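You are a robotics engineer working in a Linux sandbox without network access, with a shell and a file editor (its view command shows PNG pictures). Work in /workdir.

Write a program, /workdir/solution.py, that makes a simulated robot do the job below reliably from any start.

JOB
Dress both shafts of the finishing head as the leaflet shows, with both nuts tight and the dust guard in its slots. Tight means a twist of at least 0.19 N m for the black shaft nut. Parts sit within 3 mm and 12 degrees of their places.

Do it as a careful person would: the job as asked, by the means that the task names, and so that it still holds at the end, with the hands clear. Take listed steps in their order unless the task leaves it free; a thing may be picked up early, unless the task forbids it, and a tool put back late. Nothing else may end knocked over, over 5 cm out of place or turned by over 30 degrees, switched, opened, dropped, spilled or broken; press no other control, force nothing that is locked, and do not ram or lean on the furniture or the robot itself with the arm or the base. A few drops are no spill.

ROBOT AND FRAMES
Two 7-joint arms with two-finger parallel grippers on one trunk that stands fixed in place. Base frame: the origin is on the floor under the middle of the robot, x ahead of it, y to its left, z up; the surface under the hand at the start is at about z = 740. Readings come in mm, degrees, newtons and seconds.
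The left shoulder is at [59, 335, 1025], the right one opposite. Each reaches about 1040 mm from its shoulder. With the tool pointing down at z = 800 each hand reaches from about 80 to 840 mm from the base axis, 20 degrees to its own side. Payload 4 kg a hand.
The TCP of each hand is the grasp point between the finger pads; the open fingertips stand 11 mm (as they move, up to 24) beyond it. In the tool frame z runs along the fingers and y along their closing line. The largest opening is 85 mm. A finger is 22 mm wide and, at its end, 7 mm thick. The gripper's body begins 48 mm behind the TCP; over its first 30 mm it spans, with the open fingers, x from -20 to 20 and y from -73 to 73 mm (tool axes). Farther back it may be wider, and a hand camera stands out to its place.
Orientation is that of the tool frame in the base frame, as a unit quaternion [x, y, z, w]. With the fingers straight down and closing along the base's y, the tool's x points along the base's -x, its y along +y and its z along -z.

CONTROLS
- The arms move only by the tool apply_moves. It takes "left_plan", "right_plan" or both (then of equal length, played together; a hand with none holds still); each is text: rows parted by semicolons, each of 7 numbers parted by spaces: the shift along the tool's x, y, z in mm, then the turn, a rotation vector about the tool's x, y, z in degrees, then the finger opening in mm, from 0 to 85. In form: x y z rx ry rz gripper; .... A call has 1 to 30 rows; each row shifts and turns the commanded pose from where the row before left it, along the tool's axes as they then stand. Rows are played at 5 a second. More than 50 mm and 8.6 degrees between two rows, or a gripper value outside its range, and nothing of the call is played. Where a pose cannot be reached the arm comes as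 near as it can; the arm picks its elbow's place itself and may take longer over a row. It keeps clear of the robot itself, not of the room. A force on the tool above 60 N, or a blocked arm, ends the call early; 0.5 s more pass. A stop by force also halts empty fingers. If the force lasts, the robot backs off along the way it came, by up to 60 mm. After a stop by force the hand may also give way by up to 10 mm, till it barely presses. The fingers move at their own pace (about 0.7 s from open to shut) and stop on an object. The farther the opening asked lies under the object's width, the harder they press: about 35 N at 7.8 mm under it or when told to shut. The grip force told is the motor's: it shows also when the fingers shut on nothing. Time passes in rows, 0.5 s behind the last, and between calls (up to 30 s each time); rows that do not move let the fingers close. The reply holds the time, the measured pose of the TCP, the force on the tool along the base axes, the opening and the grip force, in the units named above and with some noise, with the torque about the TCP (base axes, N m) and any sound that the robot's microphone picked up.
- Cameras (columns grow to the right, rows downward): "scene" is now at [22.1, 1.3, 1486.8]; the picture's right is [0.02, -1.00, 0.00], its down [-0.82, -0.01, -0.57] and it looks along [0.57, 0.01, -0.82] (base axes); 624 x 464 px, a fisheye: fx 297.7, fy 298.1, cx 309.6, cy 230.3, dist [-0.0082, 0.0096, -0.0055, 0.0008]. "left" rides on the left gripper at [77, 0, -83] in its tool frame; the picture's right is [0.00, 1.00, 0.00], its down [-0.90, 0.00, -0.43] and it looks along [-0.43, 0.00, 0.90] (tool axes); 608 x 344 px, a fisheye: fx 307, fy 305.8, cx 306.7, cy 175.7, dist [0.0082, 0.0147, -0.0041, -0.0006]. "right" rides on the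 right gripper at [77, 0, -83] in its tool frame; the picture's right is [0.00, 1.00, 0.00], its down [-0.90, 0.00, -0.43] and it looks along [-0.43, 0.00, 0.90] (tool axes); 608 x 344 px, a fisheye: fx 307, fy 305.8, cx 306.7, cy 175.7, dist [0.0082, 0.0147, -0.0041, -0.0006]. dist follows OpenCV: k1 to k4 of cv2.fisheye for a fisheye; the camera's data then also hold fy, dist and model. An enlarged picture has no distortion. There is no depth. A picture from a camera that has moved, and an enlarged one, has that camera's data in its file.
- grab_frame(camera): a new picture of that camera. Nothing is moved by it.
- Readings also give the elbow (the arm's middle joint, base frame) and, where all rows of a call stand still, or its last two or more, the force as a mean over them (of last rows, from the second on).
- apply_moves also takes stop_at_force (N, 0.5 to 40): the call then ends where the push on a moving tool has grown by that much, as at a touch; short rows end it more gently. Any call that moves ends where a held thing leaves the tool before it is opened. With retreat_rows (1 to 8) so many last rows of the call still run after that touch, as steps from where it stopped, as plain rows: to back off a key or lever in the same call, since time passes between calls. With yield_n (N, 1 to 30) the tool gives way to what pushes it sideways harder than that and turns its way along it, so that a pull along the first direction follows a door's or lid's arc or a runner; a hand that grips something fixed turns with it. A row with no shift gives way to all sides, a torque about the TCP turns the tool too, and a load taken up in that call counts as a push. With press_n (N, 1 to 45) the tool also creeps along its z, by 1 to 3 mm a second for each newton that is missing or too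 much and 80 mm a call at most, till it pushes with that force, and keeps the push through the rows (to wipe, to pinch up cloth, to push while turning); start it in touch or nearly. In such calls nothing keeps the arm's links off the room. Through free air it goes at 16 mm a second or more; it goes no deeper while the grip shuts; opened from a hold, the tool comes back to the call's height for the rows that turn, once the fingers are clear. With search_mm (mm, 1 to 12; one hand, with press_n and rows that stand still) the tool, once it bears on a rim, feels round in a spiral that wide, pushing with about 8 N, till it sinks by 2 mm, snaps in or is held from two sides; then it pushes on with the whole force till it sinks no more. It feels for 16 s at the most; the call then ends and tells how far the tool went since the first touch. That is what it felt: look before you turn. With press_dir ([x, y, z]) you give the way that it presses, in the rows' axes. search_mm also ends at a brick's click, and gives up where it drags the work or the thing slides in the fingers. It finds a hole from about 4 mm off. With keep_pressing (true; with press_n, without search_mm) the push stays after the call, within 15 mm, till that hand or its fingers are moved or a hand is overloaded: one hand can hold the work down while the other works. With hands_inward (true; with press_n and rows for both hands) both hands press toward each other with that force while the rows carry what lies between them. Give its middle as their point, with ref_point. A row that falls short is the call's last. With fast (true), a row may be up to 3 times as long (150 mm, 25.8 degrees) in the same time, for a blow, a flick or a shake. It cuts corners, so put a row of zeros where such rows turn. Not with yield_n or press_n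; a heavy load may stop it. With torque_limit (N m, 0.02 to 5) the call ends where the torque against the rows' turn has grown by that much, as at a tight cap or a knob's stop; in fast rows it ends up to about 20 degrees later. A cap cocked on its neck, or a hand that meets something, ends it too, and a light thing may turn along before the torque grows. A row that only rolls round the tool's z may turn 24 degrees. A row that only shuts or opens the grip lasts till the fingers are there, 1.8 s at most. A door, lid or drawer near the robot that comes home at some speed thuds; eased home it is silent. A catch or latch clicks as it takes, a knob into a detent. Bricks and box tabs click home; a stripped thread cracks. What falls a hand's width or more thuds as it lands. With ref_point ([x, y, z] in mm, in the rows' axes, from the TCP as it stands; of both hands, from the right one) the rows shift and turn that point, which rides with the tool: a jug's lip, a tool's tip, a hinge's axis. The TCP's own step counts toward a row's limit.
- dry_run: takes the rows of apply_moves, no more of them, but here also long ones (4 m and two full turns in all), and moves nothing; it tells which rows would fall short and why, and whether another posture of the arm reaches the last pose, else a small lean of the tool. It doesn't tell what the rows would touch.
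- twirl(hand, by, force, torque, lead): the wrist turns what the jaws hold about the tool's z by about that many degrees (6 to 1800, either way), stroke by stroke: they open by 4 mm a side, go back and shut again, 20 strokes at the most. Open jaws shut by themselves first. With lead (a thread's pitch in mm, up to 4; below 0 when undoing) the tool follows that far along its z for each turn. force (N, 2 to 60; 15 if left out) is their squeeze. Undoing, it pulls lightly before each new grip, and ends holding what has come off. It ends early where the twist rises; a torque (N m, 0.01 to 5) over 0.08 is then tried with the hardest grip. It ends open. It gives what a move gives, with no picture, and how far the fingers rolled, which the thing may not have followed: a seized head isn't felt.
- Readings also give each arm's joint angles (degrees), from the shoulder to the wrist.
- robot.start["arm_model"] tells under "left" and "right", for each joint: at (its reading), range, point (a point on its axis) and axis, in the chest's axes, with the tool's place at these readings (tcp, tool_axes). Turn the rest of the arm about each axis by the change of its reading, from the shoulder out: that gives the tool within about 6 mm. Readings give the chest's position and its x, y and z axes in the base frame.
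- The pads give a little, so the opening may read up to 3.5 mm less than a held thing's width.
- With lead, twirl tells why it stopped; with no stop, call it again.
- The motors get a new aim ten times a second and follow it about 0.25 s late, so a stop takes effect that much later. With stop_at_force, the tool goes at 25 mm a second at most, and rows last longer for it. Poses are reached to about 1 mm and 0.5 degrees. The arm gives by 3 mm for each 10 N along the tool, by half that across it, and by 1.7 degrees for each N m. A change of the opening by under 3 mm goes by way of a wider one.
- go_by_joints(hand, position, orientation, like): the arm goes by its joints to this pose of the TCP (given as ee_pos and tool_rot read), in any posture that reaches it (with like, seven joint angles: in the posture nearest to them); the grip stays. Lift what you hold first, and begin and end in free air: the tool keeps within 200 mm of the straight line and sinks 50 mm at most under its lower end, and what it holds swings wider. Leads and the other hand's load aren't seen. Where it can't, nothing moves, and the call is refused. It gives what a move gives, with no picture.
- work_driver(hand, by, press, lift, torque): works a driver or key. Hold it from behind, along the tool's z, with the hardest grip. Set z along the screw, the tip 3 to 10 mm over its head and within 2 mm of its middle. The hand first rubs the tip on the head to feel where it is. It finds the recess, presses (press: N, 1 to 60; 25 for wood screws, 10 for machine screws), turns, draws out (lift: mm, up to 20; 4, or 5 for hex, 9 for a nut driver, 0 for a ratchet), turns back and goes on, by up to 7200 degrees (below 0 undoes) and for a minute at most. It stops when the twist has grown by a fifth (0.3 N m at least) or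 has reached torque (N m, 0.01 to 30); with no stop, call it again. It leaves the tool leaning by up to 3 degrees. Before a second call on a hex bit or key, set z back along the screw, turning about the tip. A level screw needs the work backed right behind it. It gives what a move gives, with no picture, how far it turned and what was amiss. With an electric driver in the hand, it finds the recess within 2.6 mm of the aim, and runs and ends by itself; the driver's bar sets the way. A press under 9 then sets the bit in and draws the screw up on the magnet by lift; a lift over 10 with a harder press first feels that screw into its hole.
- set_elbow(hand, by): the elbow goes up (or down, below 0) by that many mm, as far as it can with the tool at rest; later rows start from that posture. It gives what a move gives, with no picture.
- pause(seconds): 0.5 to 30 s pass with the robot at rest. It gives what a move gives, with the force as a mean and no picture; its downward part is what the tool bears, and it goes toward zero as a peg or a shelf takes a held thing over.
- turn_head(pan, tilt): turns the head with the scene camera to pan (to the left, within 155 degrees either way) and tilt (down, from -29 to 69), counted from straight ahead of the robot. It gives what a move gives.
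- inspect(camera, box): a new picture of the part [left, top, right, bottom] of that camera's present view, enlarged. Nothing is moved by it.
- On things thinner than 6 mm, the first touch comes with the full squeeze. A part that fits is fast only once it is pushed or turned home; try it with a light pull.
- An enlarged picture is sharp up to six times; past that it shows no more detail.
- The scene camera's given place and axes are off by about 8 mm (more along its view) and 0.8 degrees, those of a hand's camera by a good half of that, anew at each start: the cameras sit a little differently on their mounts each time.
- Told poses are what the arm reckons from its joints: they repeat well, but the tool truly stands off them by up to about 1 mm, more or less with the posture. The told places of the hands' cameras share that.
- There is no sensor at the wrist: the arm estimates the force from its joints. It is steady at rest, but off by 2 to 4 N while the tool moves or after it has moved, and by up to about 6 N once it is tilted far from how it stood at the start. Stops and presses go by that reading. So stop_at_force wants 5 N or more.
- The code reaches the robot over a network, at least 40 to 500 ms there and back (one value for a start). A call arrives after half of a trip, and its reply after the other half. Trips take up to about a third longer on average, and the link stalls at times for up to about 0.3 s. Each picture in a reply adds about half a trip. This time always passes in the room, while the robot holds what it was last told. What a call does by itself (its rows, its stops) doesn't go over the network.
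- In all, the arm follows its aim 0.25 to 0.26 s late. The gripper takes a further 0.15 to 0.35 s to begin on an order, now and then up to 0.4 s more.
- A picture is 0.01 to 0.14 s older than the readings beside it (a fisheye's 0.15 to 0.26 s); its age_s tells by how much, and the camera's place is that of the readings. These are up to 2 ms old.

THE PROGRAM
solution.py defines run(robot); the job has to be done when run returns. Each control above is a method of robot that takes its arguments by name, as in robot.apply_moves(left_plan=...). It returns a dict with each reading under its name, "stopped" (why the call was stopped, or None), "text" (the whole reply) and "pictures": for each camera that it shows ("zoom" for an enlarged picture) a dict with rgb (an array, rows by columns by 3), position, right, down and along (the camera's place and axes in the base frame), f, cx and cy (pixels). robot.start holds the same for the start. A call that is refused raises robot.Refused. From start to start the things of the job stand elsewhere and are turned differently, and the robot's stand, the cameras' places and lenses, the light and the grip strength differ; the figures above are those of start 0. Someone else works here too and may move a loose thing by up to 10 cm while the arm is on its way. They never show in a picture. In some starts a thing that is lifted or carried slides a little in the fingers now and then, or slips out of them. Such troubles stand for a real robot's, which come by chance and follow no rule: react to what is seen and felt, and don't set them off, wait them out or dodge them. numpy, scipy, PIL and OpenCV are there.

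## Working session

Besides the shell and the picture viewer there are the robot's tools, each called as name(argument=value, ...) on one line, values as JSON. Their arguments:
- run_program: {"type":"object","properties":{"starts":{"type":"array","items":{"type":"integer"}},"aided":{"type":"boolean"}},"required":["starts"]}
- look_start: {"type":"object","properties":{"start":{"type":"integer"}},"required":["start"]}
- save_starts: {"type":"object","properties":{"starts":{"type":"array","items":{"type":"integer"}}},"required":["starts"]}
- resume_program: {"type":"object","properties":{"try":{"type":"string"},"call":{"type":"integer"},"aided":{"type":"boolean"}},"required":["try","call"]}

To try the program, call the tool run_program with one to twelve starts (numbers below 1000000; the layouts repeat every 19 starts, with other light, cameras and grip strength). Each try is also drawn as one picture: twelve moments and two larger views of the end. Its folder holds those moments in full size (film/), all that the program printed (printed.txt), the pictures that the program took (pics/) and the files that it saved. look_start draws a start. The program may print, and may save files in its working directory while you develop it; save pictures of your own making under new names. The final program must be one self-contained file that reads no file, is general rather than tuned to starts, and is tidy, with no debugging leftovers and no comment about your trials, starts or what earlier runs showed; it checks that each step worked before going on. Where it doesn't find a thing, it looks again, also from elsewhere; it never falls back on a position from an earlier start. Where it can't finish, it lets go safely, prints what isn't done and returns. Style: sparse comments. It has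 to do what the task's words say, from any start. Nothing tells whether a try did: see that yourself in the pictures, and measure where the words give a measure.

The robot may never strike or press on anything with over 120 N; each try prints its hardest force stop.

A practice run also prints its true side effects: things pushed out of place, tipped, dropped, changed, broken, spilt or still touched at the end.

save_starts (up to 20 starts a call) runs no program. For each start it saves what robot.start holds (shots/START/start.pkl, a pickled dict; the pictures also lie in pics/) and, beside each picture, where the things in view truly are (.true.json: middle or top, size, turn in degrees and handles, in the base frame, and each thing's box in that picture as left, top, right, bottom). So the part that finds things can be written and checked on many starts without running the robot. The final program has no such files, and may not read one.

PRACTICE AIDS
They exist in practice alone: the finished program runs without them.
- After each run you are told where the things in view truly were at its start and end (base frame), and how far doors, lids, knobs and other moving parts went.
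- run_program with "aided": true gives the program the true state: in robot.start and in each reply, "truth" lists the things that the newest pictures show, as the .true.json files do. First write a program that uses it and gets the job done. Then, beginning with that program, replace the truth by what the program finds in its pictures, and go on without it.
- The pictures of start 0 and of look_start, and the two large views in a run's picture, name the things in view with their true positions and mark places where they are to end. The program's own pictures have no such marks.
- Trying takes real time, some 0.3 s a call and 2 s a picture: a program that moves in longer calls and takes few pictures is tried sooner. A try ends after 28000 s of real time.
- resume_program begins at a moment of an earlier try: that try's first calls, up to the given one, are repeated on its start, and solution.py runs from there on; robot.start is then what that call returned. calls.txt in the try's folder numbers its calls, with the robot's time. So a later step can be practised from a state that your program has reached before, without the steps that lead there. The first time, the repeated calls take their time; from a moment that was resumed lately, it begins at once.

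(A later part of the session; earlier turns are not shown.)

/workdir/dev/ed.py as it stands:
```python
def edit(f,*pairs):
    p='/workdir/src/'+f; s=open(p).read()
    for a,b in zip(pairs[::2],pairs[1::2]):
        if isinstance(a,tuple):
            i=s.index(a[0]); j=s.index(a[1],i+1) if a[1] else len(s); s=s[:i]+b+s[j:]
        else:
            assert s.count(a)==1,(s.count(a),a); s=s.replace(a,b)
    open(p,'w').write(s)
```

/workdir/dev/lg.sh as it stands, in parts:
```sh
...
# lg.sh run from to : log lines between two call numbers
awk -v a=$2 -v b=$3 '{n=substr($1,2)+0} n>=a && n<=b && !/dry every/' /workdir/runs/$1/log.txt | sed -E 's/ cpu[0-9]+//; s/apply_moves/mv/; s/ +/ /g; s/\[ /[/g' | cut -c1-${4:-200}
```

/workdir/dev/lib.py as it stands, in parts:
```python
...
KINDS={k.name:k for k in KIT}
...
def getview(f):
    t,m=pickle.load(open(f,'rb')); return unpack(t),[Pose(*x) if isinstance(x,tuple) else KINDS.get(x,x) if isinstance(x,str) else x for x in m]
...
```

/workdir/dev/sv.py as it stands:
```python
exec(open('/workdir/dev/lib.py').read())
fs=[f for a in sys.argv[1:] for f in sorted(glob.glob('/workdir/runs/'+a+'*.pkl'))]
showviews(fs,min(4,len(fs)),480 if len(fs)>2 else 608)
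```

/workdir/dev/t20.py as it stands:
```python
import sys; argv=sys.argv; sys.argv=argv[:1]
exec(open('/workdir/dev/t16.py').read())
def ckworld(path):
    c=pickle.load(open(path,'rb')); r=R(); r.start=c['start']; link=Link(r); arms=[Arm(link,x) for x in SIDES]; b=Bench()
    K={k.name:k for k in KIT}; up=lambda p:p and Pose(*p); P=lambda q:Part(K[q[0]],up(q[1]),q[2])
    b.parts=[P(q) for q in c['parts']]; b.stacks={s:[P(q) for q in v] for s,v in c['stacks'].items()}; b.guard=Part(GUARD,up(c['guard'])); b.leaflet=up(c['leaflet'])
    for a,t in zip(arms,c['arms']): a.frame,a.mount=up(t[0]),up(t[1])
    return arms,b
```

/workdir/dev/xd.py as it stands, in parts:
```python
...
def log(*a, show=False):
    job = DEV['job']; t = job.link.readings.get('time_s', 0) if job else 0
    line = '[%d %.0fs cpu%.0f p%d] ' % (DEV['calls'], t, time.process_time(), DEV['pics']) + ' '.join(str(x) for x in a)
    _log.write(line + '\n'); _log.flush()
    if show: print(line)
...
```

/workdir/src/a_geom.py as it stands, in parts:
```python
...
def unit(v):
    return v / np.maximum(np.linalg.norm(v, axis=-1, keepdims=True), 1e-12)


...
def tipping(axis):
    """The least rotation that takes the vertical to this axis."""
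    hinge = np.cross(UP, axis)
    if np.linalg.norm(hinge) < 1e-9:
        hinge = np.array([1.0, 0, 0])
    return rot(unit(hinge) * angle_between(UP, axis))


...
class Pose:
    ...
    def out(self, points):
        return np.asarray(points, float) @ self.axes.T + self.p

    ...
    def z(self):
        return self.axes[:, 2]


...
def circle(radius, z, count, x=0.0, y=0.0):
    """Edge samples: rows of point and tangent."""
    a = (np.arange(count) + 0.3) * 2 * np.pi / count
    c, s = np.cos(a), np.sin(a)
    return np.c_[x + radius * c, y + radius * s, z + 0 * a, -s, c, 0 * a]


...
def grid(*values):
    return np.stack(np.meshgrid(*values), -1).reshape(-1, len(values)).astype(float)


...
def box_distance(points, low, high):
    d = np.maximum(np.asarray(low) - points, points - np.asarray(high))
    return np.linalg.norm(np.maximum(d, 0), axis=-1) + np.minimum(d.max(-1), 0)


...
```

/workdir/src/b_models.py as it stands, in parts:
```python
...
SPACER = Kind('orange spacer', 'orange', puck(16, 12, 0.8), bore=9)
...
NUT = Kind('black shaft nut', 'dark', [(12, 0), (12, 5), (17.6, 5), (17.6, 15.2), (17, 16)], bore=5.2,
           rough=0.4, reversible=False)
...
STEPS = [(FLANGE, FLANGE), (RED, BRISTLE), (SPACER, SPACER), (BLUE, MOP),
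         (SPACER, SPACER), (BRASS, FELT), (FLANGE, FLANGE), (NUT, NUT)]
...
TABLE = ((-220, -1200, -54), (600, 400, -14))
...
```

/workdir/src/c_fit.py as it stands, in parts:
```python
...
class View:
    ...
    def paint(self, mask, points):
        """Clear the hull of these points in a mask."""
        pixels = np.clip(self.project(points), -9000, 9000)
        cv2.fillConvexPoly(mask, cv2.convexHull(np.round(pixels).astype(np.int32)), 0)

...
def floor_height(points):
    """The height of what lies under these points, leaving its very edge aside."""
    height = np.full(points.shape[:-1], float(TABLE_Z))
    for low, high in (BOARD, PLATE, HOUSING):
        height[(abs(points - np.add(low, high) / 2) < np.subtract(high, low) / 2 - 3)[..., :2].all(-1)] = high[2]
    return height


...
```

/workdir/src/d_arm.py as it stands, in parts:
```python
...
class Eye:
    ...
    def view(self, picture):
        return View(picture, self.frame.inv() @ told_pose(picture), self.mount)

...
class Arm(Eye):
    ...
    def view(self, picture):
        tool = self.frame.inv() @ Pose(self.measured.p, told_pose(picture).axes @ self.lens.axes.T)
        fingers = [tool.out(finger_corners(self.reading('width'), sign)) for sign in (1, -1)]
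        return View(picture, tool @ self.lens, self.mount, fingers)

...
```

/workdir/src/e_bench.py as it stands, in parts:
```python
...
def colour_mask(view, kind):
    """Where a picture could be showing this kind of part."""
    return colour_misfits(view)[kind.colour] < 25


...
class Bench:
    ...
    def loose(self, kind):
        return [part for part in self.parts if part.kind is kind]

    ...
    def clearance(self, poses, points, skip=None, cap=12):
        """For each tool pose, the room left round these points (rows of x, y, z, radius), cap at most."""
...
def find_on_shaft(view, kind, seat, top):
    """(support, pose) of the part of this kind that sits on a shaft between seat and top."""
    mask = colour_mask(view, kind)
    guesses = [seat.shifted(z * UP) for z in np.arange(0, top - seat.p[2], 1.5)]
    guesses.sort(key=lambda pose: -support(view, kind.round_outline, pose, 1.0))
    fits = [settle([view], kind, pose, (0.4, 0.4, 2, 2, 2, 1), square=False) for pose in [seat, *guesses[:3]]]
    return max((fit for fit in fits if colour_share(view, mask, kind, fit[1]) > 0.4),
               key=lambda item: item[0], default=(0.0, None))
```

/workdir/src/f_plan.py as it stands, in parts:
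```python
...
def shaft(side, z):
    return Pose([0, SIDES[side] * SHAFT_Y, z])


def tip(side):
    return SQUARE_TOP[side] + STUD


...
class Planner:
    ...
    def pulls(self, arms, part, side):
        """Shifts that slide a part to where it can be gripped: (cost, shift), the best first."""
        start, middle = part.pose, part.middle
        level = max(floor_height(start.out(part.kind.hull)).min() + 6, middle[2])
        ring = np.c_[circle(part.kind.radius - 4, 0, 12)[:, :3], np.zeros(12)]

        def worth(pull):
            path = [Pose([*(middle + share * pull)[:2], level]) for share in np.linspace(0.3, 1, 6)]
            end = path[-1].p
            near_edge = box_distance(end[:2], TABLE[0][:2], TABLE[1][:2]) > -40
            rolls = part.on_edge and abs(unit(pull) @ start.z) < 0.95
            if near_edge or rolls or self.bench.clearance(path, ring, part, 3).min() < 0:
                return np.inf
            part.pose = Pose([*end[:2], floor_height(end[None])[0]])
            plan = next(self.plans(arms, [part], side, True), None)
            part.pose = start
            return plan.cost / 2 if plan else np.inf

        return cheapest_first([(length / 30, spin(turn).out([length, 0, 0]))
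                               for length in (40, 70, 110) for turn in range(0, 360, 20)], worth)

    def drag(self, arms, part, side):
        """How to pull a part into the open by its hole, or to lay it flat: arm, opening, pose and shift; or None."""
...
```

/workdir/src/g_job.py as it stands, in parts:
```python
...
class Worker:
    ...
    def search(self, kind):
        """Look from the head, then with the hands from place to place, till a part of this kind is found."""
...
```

View /workdir/runs/024_start30/film.png

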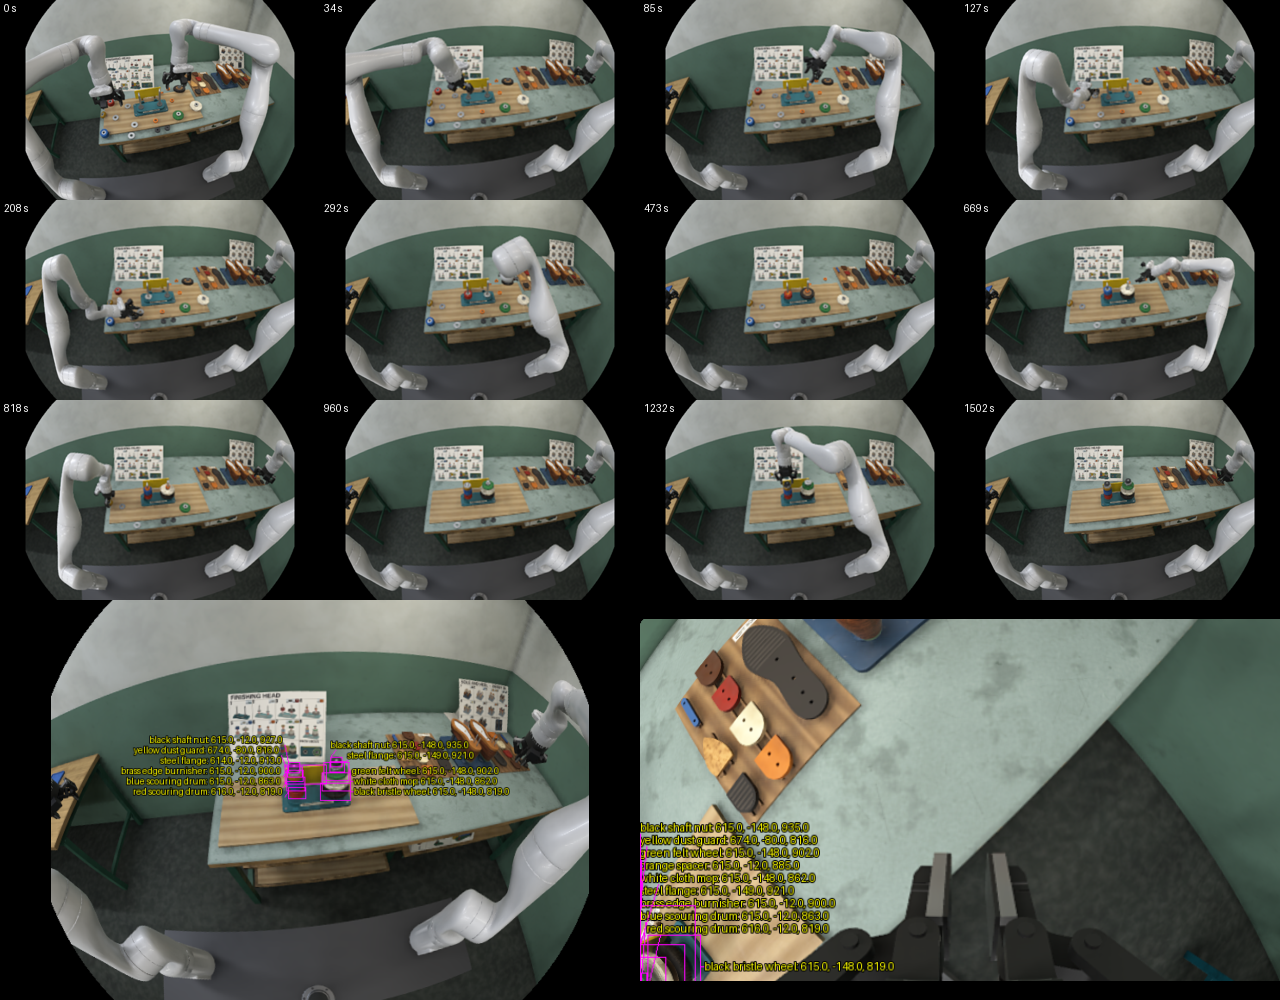

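```bash
cd /workdir; grep -h -A3 "twirl" runs/024_start0/log.txt | grep "twirl\|seat" | sed -E 's/ cpu[0-9]+//; s/ +/ /g' | cut -c1-420 | tail -16; grep -hi "sound\|crack\|thud\|click" runs/024*/log.txt | sed -E 's/.*\] (.{0,200})$/\1/' | cut -c1-150| sort | uniq -c | sort -rn | head; cat > dev/stats.py <<'E'
import re,sys,glob,collections
S=collections.defaultdict(list)
for f in [f for a in sys.argv[1:] for f in glob.glob('/workdir/runs/'+a+'*/log.txt')]:
    for l in open(f):
        m=re.search(r'\] (seat|held) (.*?) (\d\.\d\d) ',l)
        if m: S[m[1],m[2]].append(float(m[3]))
        m=re.search(r'\] (examined) (.*?) (left|right) .* (\d\.\d\d)$',l)
        if m: S[m[1],m[2]].append(float(m[4]))
for k,v in sorted(S.items()): v.sort(); print('%-9s%-22s n%3d'%(*k,len(v)),v[:5],'med',v[len(v)//2])
E
python3 dev/stats.py 020 024
```

```text
[539 1030s p83] twirl r {'by': 720, 'torque': 0.32, 'lead': np.float64(1.5)} [ 0.1 68.2 199.1] F [-0.6 -0.2 0.6] w 53.2 0.0 j [ 32 51 8 44 -7 86 -82] fingers rolled: 720.0 strokes: 5
[541 1031s p84] seat black shaft nut 0.84 [ 0.1 -0. 8.1] 0.3
[544 1091s p84] twirl r {'by': 720, 'torque': 0.32, 'lead': np.float64(1.5)} [ 0. 68.8 196.6] F [-1.3 1.4 0.7] w 53.5 0.1 j [ 34 52 12 43 -9 86 -89] fingers rolled: 720.0 strokes: 5
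[546 1092s p85] seat black shaft nut 0.82 [ 0.1 -0.2 5.3] 0.3
[549 1160s p85] twirl r {'by': 720, 'torque': 0.32, 'lead': np.float64(1.5)} [ -0.4 68.5 193.2] F [-1.2 0.5 -0.2] w 53.2 0.1 j [ 30 52 0 44 0 85 -30] the twist at the wrist rose to the torque asked for fingers rolled: 685.0 strokes: 6
[551 1161s p86] seat black shaft nut 0.76 [ 0.3 -0. 1.9] 0.8
[586 1265s p90] twirl r {'by': 720, 'torque': 0.32, 'lead': np.float64(1.5)} [ 0. -67.5 207.2] F [-1. 0. 0.9] w 53.2 0.0 j [ 26 42 17 62 -11 78 -82] fingers rolled: 720.0 strokes: 5
[588 1266s p91] seat black shaft nut 0.84 [-0. -0. 8.] 0.2
[591 1325s p91] twirl r {'by': 720, 'torque': 0.32, 'lead': np.float64(1.5)} [ 0.1 -67.9 204.9] F [-1.8 0.2 0.9] w 54.0 0.1 j [ 27 42 18 62 -12 78 -90] fingers rolled: 720.0 strokes: 5
[593 1326s p92] seat black shaft nut 0.83 [-0.2 -0.1 5.3] 0.3
[596 1394s p92] twirl r {'by': 720, 'torque': 0.32, 'lead': np.float64(1.5)} [ -0.6 -67.6 203.4] F [-1. 0.4 -0.3] w 54.0 0.2 j [ 19 41 3 62 -2 76 -32] the twist at the wrist rose to the torque asked for fingers rolled: 682.0 strokes: 6
[598 1395s p93] seat black shaft nut 0.77 [ 0.4 -0.1 2. ] 1.0
examined black bristle wheel    n  6 [0.78, 0.79, 0.81, 0.82, 0.83] med 0.82
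examined black shaft nut        n 11 [0.69, 0.73, 0.74, 0.76, 0.76] med 0.77
examined blue scouring drum     n  6 [0.72, 0.78, 0.79, 0.8, 0.81] med 0.8
examined brass edge burnisher   n  5 [0.81, 0.81, 0.81, 0.83, 0.87] med 0.81
examined green felt wheel       n  5 [0.54, 0.78, 0.8, 0.81, 0.85] med 0.8
examined orange spacer          n 43 [0.63, 0.68, 0.71, 0.72, 0.72] med 0.8
examined red scouring drum      n  6 [0.76, 0.78, 0.78, 0.82, 0.82] med 0.82
examined steel flange           n 23 [0.56, 0.59, 0.6, 0.6, 0.62] med 0.67
examined white cloth mop        n  6 [0.59, 0.64, 0.64, 0.64, 0.65] med 0.64
held     black bristle wheel    n  6 [0.84, 0.85, 0.85, 0.86, 0.87] med 0.86
held     black shaft nut        n 10 [0.65, 0.66, 0.66, 0.67, 0.69] med 0.7
held     blue scouring drum     n  6 [0.84, 0.85, 0.86, 0.87, 0.87] med 0.87
held     brass edge burnisher   n  5 [0.86, 0.87, 0.87, 0.9, 0.9] med 0.87
held     green felt wheel       n  5 [0.77, 0.77, 0.78, 0.78, 0.8] med 0.78
held     orange spacer          n 23 [0.85, 0.86, 0.87, 0.87, 0.88] med 0.89
held     red scouring drum      n  6 [0.9, 0.9, 0.9, 0.9, 0.91] med 0.9
held     steel flange           n 22 [0.71, 0.74, 0.75, 0.75, 0.75] med 0.79
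held     white cloth mop        n  6 [0.71, 0.71, 0.71, 0.72, 0.73] med 0.72
seat     black bristle wheel    n  6 [0.74, 0.74, 0.75, 0.75, 0.76] med 0.75
seat     black shaft nut        n 43 [0.72, 0.73, 0.74, 0.75, 0.75] med 0.8
seat     blue scouring drum     n  6 [0.69, 0.74, 0.74, 0.75, 0.77] med 0.75
seat     brass edge burnisher   n  5 [0.81, 0.82, 0.83, 0.83, 0.84] med 0.83
seat     green felt wheel       n  5 [0.78, 0.8, 0.81, 0.82, 0.83] med 0.81
seat     orange spacer          n 23 [0.57, 0.58, 0.58, 0.59, 0.59] med 0.63
seat     red scouring drum      n  6 [0.74, 0.74, 0.74, 0.77, 0.77] med 0.77
seat     steel flange           n 22 [0.58, 0.6, 0.62, 0.63, 0.63] med 0.7
seat     white cloth mop        n  6 [0.55, 0.59, 0.61, 0.67, 0.68] med 0.67
```

```bash
cd /workdir; cat dev/lib.py | head -50; cat > /tmp/t.py <<'E'
exec(open('/workdir/dev/lib.py').read())
import collections
R=collections.defaultdict(list)
for run in ['024_start0','024_start3','024_start30','024_start36','020_start7']:
    for f in sorted(glob.glob('/workdir/runs/%s/v*_seat.pkl'%run)):
        v,more=loadview(f)
        name,pose,seat=more; seat=Pose(*seat) if not isinstance(seat,Pose) else seat; k=KINDS[name]
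        if k is NUT: continue
        side='left' if seat.p[1]>0 else 'right'; col=[s[side=='right'] for s in STEPS]; z=np.cumsum([40]+[q.height for q in col]); i=int(np.argmin(abs(z-seat.p[2])))
        nk=col[i+1]; fit,p=find_on_shaft(v,nk,shaft(side,z[i+1]),tip(side)); R[side,i+1,nk.name].append(round(fit,2))
for k,v in sorted(R.items()): print(k,v)
E
python3 /tmp/t.py
```

```text
import glob,pickle,time,sys
from PIL import Image
for _f in sorted(glob.glob('/workdir/src/[a-z]_*.py')): exec(compile(open(_f).read(),_f,'exec'))
np.set_printoptions(precision=2,suppress=True,linewidth=160)
def overlay(v,outline,pose,col=(255,0,255),im=None):
    im=v.rgb.copy() if im is None else im
    for u in v.trace(outline,pose)[1]: cv2.circle(im,tuple(np.round(u*8).astype(int)),9,col,-1,cv2.LINE_AA,3)
    return im
def sheet(ims,cols,size,out='/tmp/a.png'):
    ims=[cv2.resize(i,(size,int(size*i.shape[0]/i.shape[1])),interpolation=cv2.INTER_AREA) for i in ims]
    h=max(i.shape[0] for i in ims); c=np.zeros((h*((len(ims)+cols-1)//cols),cols*size,3),np.uint8)
    for k,i in enumerate(ims): c[k//cols*h:k//cols*h+i.shape[0],k%cols*size:(k%cols+1)*size]=i
    Image.fromarray(c).save(out)
def label(im,t):
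    cv2.putText(im,t,(5,28),0,0.9,(0,0,0),4); cv2.putText(im,t,(5,28),0,0.9,(255,255,0),2); return im
def unpack(t):
    v=View(t[0],Pose(t[1],t[2]),Pose(t[3],t[4])); v.open=t[5]; return v
def dataset(s):
    D=pickle.load(open(sorted(glob.glob('/workdir/runs/*_start%d/survey.pkl'%s))[-1],'rb'))
    for k in('wide','leaf'): D[k]=unpack(D[k])
    for k in('scene','left','right','left_cal','right_cal'): D[k]=[unpack(t) for t in D[k]]
    return D
KINDS={k.name:k for k in KIT}
def registered(s):
    D=dataset(s); h=Pose(*pickle.load(open('/workdir/dev/scene_reg.pkl','rb'))[s])
    for v in D['scene']+[D['leaf'],D['wide']]: v.told=h.inv()@v.told
    st=pickle.load(open('/workdir/shots/%d/start.pkl'%s,'rb'))
    D['parts']=[(KINDS[t['name']],np.array(t['centre'])-D['frame'],t.get('tilt',0),t) for t in D['truth'] if t['name'] in KINDS]
    return D
def getview(f):
    t,m=pickle.load(open(f,'rb')); return unpack(t),[Pose(*x) if isinstance(x,tuple) else KINDS.get(x,x) if isinstance(x,str) else x for x in m]
def showviews(files,cols=4,size=480):
    ims=[]
    for f in files:
        v,m=getview(f); im=v.rgb.copy(); im[v.open==0]=im[v.open==0]//2+np.array([0,0,60],np.uint8)
        if isinstance(m[0],Kind):
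            if m[1]: overlay(v,m[0].outline,m[1],im=im)
        elif m[0]: overlay(v,GUARD.outline,m[0],im=im)
        ims.append(label(im,f.split('/')[-1][:-4]))
    sheet(ims,cols,size)Traceback (most recent call last):
  File "/tmp/t.py", line 6, in <module>
    v,more=loadview(f)
           ^^^^^^^^
NameError: name 'loadview' is not defined
```

```bash
cd /workdir; sed -i 's/loadview/getview/; s/k=KINDS\[name\]/k=name/' /tmp/t.py; python3 /tmp/t.py; python3 dev/sv.py 024_start30/v03[0-9]_seat 024_start30/v04[0-9]_seat 024_start30/v065_seat 024_start30/v07[0-9]_seat
```

```text
('left', 1, 'red scouring drum') [0.0, 0.0, 0.0, 0.0, 0.0]
('left', 2, 'orange spacer') [0.0, 0.0, 0.0, 0.0, 0.0]
('left', 3, 'blue scouring drum') [0.0, 0.0, 0.0, 0.0, 0.0]
('left', 4, 'orange spacer') [np.float64(0.37), 0.0, 0.0, 0.0, 0.0]
('left', 5, 'brass edge burnisher') [0.0, 0.0, np.float64(0.13), 0.0, 0.0]
('left', 6, 'steel flange') [np.float64(0.22), np.float64(0.21), np.float64(0.2), np.float64(0.14), np.float64(0.21)]
('left', 7, 'black shaft nut') [0.0, 0.0, 0.0, 0.0, 0.0]
('right', 1, 'black bristle wheel') [0.0, 0.0, 0.0, 0.0, 0.0]
('right', 2, 'orange spacer') [0.0, 0.0, 0.0, 0.0, 0.0]
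('right', 3, 'white cloth mop') [np.float64(0.26), np.float64(0.15), np.float64(0.24), np.float64(0.27), np.float64(0.43)]
('right', 4, 'orange spacer') [0.0, 0.0, 0.0, 0.0, 0.0]
('right', 5, 'green felt wheel') [0.0, 0.0, 0.0, 0.0, 0.0]
('right', 6, 'steel flange') [np.float64(0.21), np.float64(0.16), np.float64(0.18), np.float64(0.18), np.float64(0.19)]
('right', 7, 'black shaft nut') [0.0, 0.0, np.float64(0.22), 0.0, 0.0]
```

View /tmp/a.png

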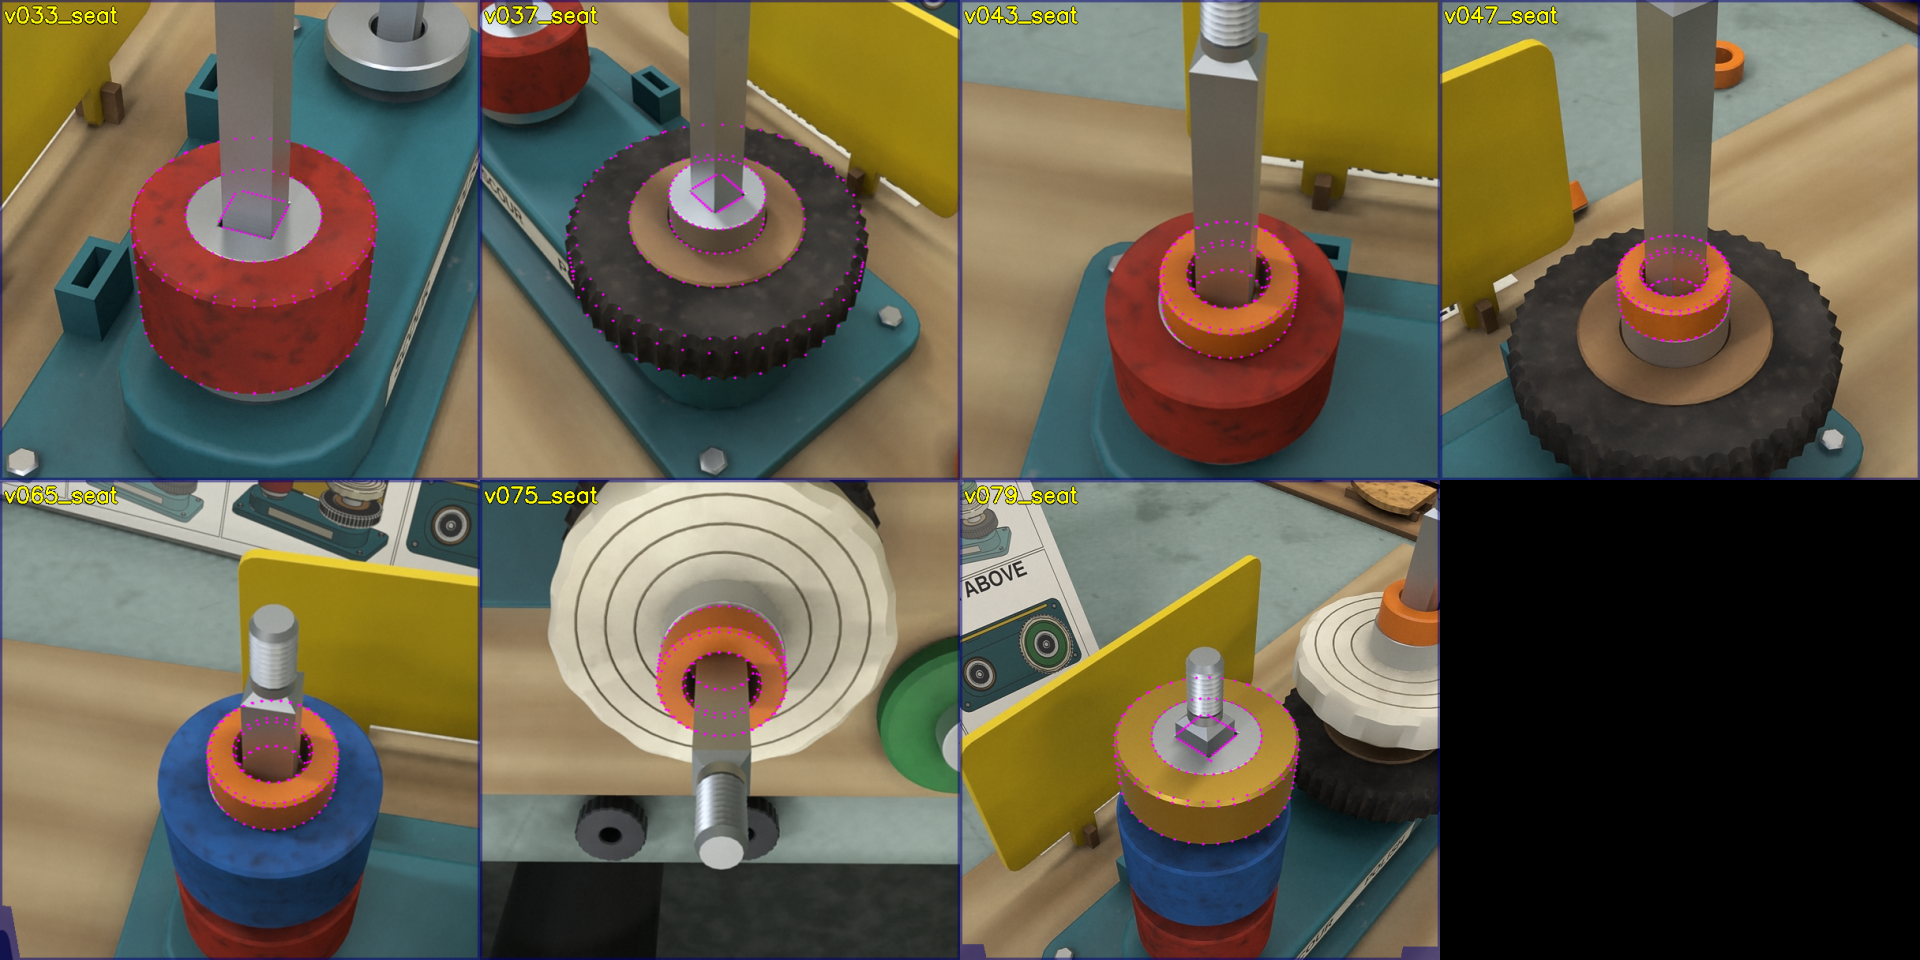

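```bash
cd /workdir; cat > /tmp/e.py <<'E'
exec(open('/workdir/dev/ed.py').read())
edit('e_bench.py', '''    mask = colour_mask(view, kind)
    guesses = [seat.shifted''', '''    mask = colour_mask(view, kind)
    view.paint(view.open, seat.out(grid([-6.5, 6.5], [-6.5, 6.5], [kind.height, top - seat.p[2]])))
    guesses = [seat.shifted''')
edit('f_plan.py', ('        level = max(floor_height', '            part.pose = Pose([*end'), '''        floor = floor_height(start.out(part.kind.hull)).min()
        ring = np.c_[circle(part.kind.radius - 4, 0, 12)[:, :3], np.zeros(12)]

        def worth(pull):
            path = [Pose([*(middle + share * pull)[:2], floor + 6]) for share in np.linspace(0.3, 1, 6)]
            end = path[-1].p
            near_edge = box_distance(end[:2], TABLE[0][:2], TABLE[1][:2]) > -40
            rolls = part.on_edge and abs(unit(pull) @ start.z) < 0.95
            if near_edge or rolls or self.bench.clearance(path, ring, part, 3).min() < 0:
                return np.inf
''')
E
python3 /tmp/e.py; cat > /tmp/t.py <<'E'
exec(open('/workdir/dev/lib.py').read())
import collections
R=collections.defaultdict(list);T=collections.defaultdict(list)
for run in ['024_start0','024_start3','024_start30','024_start36','020_start7']:
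    for f in sorted(glob.glob('/workdir/runs/%s/v*_seat.pkl'%run)):
        v,more=getview(f)
        k,pose,seat=more
        side='left' if seat.p[1]>0 else 'right'; col=[s[side=='right'] for s in STEPS]; z=np.cumsum([40]+[q.height for q in col]); i=int(np.argmin(abs(z-seat.p[2])))
        fit,p=find_on_shaft(v,k,seat,tip(side)); T[side,i,k.name].append('%.2f/%.1f'%(fit,p.p[2]-pose.p[2]))
        if k is NUT: continue
        v,_=getview(f); nk=col[i+1]; fit,p=find_on_shaft(v,nk,shaft(side,z[i+1]),tip(side)); R[side,i+1,nk.name].append(float(round(fit,2)))
for k,v in sorted(T.items()): print(k,*sorted(v)[:5],R.get(k))
E
python3 /tmp/t.py; cat > /tmp/t2.py <<'E'
exec(open('/workdir/dev/t20.py').read())
np.set_printoptions(precision=1,suppress=True,linewidth=200)
arms,b=ckworld(sorted(glob.glob('/workdir/runs/024_start30/ck03*.pkl'))[0]); pl=Planner(b)
part=min(b.loose(SPACER),key=lambda p:np.linalg.norm(p.middle-[147,-115,0]))
part.pose=Pose([143.6,-115.8,-3.8],tipping(unit(np.array([4,0.1,4.4]))))
w=pl.drag(arms,part,'left'); print(part.middle,w and (w[0].name,w[1],w[2].z,w[2].p,w[3]))
E
python3 /tmp/t2.py
```

```text
('left', 0, 'steel flange') 0.71/0.1 0.81/-0.0 0.85/-0.0 0.85/0.0 0.88/0.0 None
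('left', 1, 'red scouring drum') 0.80/0.0 0.81/-0.0 0.83/-0.0 0.84/0.0 0.85/0.0 [0.0, 0.0, 0.0, 0.0, 0.0]
('left', 2, 'orange spacer') 0.78/-0.1 0.79/-0.1 0.80/-0.0 0.80/-0.0 0.80/-0.1 [0.0, 0.0, 0.0, 0.0, 0.0]
('left', 3, 'blue scouring drum') 0.80/-0.0 0.80/0.0 0.81/-0.0 0.82/-0.0 0.83/-0.0 [0.0, 0.0, 0.0, 0.0, 0.0]
('left', 4, 'orange spacer') 0.75/-0.0 0.75/-0.0 0.75/0.1 0.77/0.1 0.78/-0.1 [0.0, 0.0, 0.0, 0.0, 0.0]
('left', 5, 'brass edge burnisher') 0.84/0.0 0.85/0.0 0.85/0.0 0.86/0.0 0.87/0.0 [0.0, 0.0, 0.12, 0.0, 0.0]
('left', 6, 'steel flange') 0.81/0.1 0.81/0.1 0.81/0.1 0.83/0.0 0.86/0.1 [0.19, 0.18, 0.17, 0.19, 0.21]
('left', 7, 'black shaft nut') 0.75/-0.3 0.76/-0.1 0.78/-0.1 0.78/-0.1 0.78/-0.1 [0.0, 0.0, 0.0, 0.0, 0.0]
('right', 0, 'steel flange') 0.75/0.0 0.80/0.1 0.81/-0.1 0.82/-0.0 0.84/0.0 None
('right', 1, 'black bristle wheel') 0.79/-0.0 0.80/0.0 0.80/0.0 0.81/-0.0 0.81/0.0 [0.0, 0.0, 0.0, 0.0, 0.0]
('right', 2, 'orange spacer') 0.78/-0.1 0.79/-0.0 0.80/0.0 0.82/0.0 0.85/0.0 [0.0, 0.0, 0.0, 0.45, 0.0]
('right', 3, 'white cloth mop') 0.59/-0.0 0.65/0.0 0.71/0.4 0.72/0.0 0.74/0.0 [0.28, 0.16, 0.26, 0.17, 0.39]
('right', 4, 'orange spacer') 0.75/-0.1 0.77/-0.1 0.79/-0.1 0.82/-0.0 0.84/-0.0 [0.0, 0.0, 0.0, 0.0, 0.0]
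('right', 5, 'green felt wheel') 0.80/0.0 0.81/0.0 0.83/0.0 0.86/0.0 0.86/0.0 [0.0, 0.0, 0.0, 0.0, 0.0]
('right', 6, 'steel flange') 0.82/0.0 0.84/0.0 0.84/0.1 0.84/0.1 0.85/0.0 [0.2, 0.14, 0.14, 0.15, 0.21]
('right', 7, 'black shaft nut') 0.75/-0.2 0.78/-0.0 0.79/-0.1 0.79/-0.1 0.79/-0.5 [0.0, 0.0, 0.25, 0.0, 0.0]
[ 147.6 -115.7    0.6] ('right', np.float64(0.0), array([ 0.3,  0.6, -0.7]), array([ 153. , -124.8,   28.1]), array([ 30.6, -25.7,   0. ]))
```

```bash
cd /workdir; ls; cat dev/build.sh; wc -l src/*.py; cat dev/xd.py; cat dev/xs.py
```

```text
__pycache__
dev
pics
runs
shots
solution.py
src
start0
#!/bin/bash
# build.sh [extra dev files]: concatenates the sources into solution.py
cd /workdir; cat src/[a-z]_*.py "$@" > solution.py; python3 -m py_compile solution.py && wc -l solution.py
  122 src/a_geom.py
  219 src/b_models.py
  229 src/c_fit.py
  295 src/d_arm.py
  271 src/e_bench.py
  323 src/f_plan.py
  180 src/g_job.py
  309 src/h_job.py
 1948 total


# ======== development hooks
import pickle, time, os, functools, traceback
np.set_printoptions(precision=1, suppress=True, linewidth=200)
DEV = {'job': None, 'calls': 0, 'pics': 0}
_log = open('log.txt', 'w')
def log(*a, show=False):
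    job = DEV['job']; t = job.link.readings.get('time_s', 0) if job else 0
    line = '[%d %.0fs cpu%.0f p%d] ' % (DEV['calls'], t, time.process_time(), DEV['pics']) + ' '.join(str(x) for x in a)
    _log.write(line + '\n'); _log.flush()
    if show: print(line)
def fmt(p):
    return 'None' if p is None else '%s tilt %.1f yaw %.0f' % (p.p, angle_between(p.z, UP), bearing(p.axes[:, 0]))
_call = Link.__call__
def _logged(self, control, **k):
    DEV['calls'] += 1
    r = _call(self, control, **k)
    if control in ('inspect', 'grab_frame'): DEV['pics'] += 1
    extra = [l[:200] for l in r['text'].split('\n') if l.strip() and not l.startswith(('stopped', 'left_', 'right_', 'chest', 'head pan', 'time_s', 'left joints', 'right joints'))]
    if control == 'dry_run': log('    dry', r['text'][:300].replace('\n', ' | '))
    elif control not in ('inspect', 'grab_frame', 'pause', 'turn_head'):
        hand = k.get('hand') or ('left' if 'left_plan' in k else 'right'); arm = [a for a in DEV['job'].arms if a.name == hand][0]
        log('   ', control, hand[0], {a: b for a, b in k.items() if 'plan' not in a and a not in ('hand', 'position', 'orientation', 'like')} or '', arm.pose.p, 'F', np.array(arm.reading('ft_force')), 'w', arm.reading('width'), arm.reading('grip_force'), 'j', arm.joints.round().astype(int), (r['stopped'] or '')[:75], *[e for e in extra if not e.startswith('played')])
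    return r
Link.__call__ = _logged
_tinit = Trouble.__init__
def _tr(self, *a):
    _tinit(self, *a)
    log('TROUBLE', a[0], show='refused' not in a[0])
Trouble.__init__ = _tr
def spy(owner, name, text):
    f = getattr(owner, name) if owner else globals()[name]
    def g(*a, **k):
        r = f(*a, **k); text(r, *a, **k); return r
    setattr(owner, name, g) if owner else globals().__setitem__(name, g)
def keepview(v, name, *more):
    pickle.dump(((v.picture, v.told.p, v.told.axes, v.mount.p, v.mount.axes, v.open), [(m.p, m.axes) if isinstance(m, Pose) else m for m in more]), open('v%03d_%s.pkl' % (DEV['pics'], name), 'wb'))
spy(None, 'fit_head', lambda r, vs, seed: log('head', fmt(r[0]), r[1], seed.mount.p, [round(support(v, head_outline, r[0]), 2) for v in vs] if r[0] else ''))
spy(None, 'find_guard', lambda r, v, g, sl: (log('guard', r and r.p, r and rotvec(r.axes), 'guess', g.p, r and round(support(v, GUARD.outline, r), 2)), keepview(v, 'guard', r, g)))
spy(None, 'find_held', lambda r, v, k, e: (log('held', k.name, '%.2f' % r[0], r[1] and (r[1].p - e.p), r[1] and rotvec(r[1].axes @ e.axes.T)), keepview(v, 'held', k.name, r[1], e)))
spy(None, 'find_on_shaft', lambda r, v, k, s, t: (log('seat', k.name, '%.2f' % r[0], r[1] and (r[1].p - s.p), r[1] and angle_between(r[1].z, UP).round(1)), keepview(v, 'seat', k.name, r[1], s)))
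spy(Worker, 'examine', lambda r, s, a, p: log('examined', r.kind.name, a.name, fmt(r.pose), '%.2f' % r.credit))
spy(Worker, 'survey', lambda r, s: log('survey', *['%s%s%.2f' % (p.kind.colour, p.middle.round().astype(int), p.credit) for p in s.bench.parts]))
spy(Planner, 'plan', lambda r, s, a, p, side: log('plan', p[0].kind.name, side, r and (r.arm.name, 'relay' * r.relay, round(r.cost, 1), 'lean %.0f' % angle_between(r.load.held.z, -UP), r.part.middle, r.goal.p)))
_identify = identify
def identify(views, mask, kind, middle, radius, enough):
    r = _identify(views, mask, kind, middle, radius, enough)
    if len(views) > 1: keepview(views[0], 'ex0', kind.name, r[1], Pose(middle)); keepview(views[1], 'ex1', kind.name, r[1], Pose(middle))
    return r
def pk(p): return p and (p.p, p.axes)
def up(p): return p and Pose(*p)
KINDS = {k.name: k for k in KIT}
def save(job):
    b = job.bench; P = lambda q: (q.kind.name, pk(q.pose), q.credit)
    pickle.dump(dict(parts=[P(q) for q in b.parts], stacks={s: [P(q) for q in v] for s, v in b.stacks.items()}, guard=pk(b.guard.pose), leaflet=pk(b.leaflet), left=job.left,
                     scene=(pk(job.scene.frame), job.scene.wide), arms=[(pk(a.frame), pk(a.mount), pk(a.commanded), a.opening, a.parked) for a in job.arms], start=DEV['start'], calls=DEV['calls']), open('ck%04d.pkl' % DEV['calls'], 'wb'))
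def load(job, c):
    b = job.bench; P = lambda q: Part(KINDS[q[0]], up(q[1]), q[2])
    b.parts = [P(q) for q in c['parts']]; b.stacks = {s: [P(q) for q in v] for s, v in c['stacks'].items()}; b.guard = Part(GUARD, up(c['guard'])); b.leaflet = up(c['leaflet']); job.left = c['left']
    job.scene.frame, job.scene.wide = up(c['scene'][0]), c['scene'][1]
    for a, t in zip(job.arms, c['arms']): a.frame, a.mount, a.commanded, a.opening, a.parked = up(t[0]), up(t[1]), up(t[2]), t[3], t[4]
    DEV['calls'] = c['calls']
class Fake:
    def __init__(s, robot, start): s.r = robot; s.start = start
    def __getattr__(s, k): return getattr(s.r, k)
_persist = Job.persist
def persist(self, task, *a):
    save(self); log('=====', self.left[0])
    if DEV.get('stop') is not None and 17 - len(self.left) >= DEV['stop']: raise Trouble('dev stop')
    _persist(self, task, *a)
Job.persist = persist
_jinit = Job.__init__
def jinit(self, robot):
    if robot.start.get('time_s', 0) > 0:
        c = pickle.load(open(DEV['resume'], 'rb')); DEV['start'] = c['start']
        _jinit(self, Fake(robot, c['start'])); load(self, c); self.link.readings = robot.start if 'left_ee_pos' in robot.start else self.link.readings; DEV['job'] = self
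        self.link('pause', seconds=0.5)
        done = 17 - len(self.left)
        def work():
            for side, kind in [(s, k) for step in STEPS for s, k in zip(SIDES, step)][done:]: self.persist(self.fit, kind, side)
            self.persist(self.fit_guard)
        self.work = work
    else:
        DEV['start'] = dict(robot.start); DEV['job'] = self; _jinit(self, robot)
Job.__init__ = jinit
_run = run
def run(robot):
    try: _run(robot)
    except Exception: log(traceback.format_exc()); print('CRASH', *traceback.format_exc().split('\n')[-5:])
    log('end', show=True)

spy(Planner, 'drag', lambda r, s, a, p, side: log('dragplan', p.middle, r and (r[0].name, r[1], r[2].z, r[2].axes[:, 1], r[3]), show=True))
```

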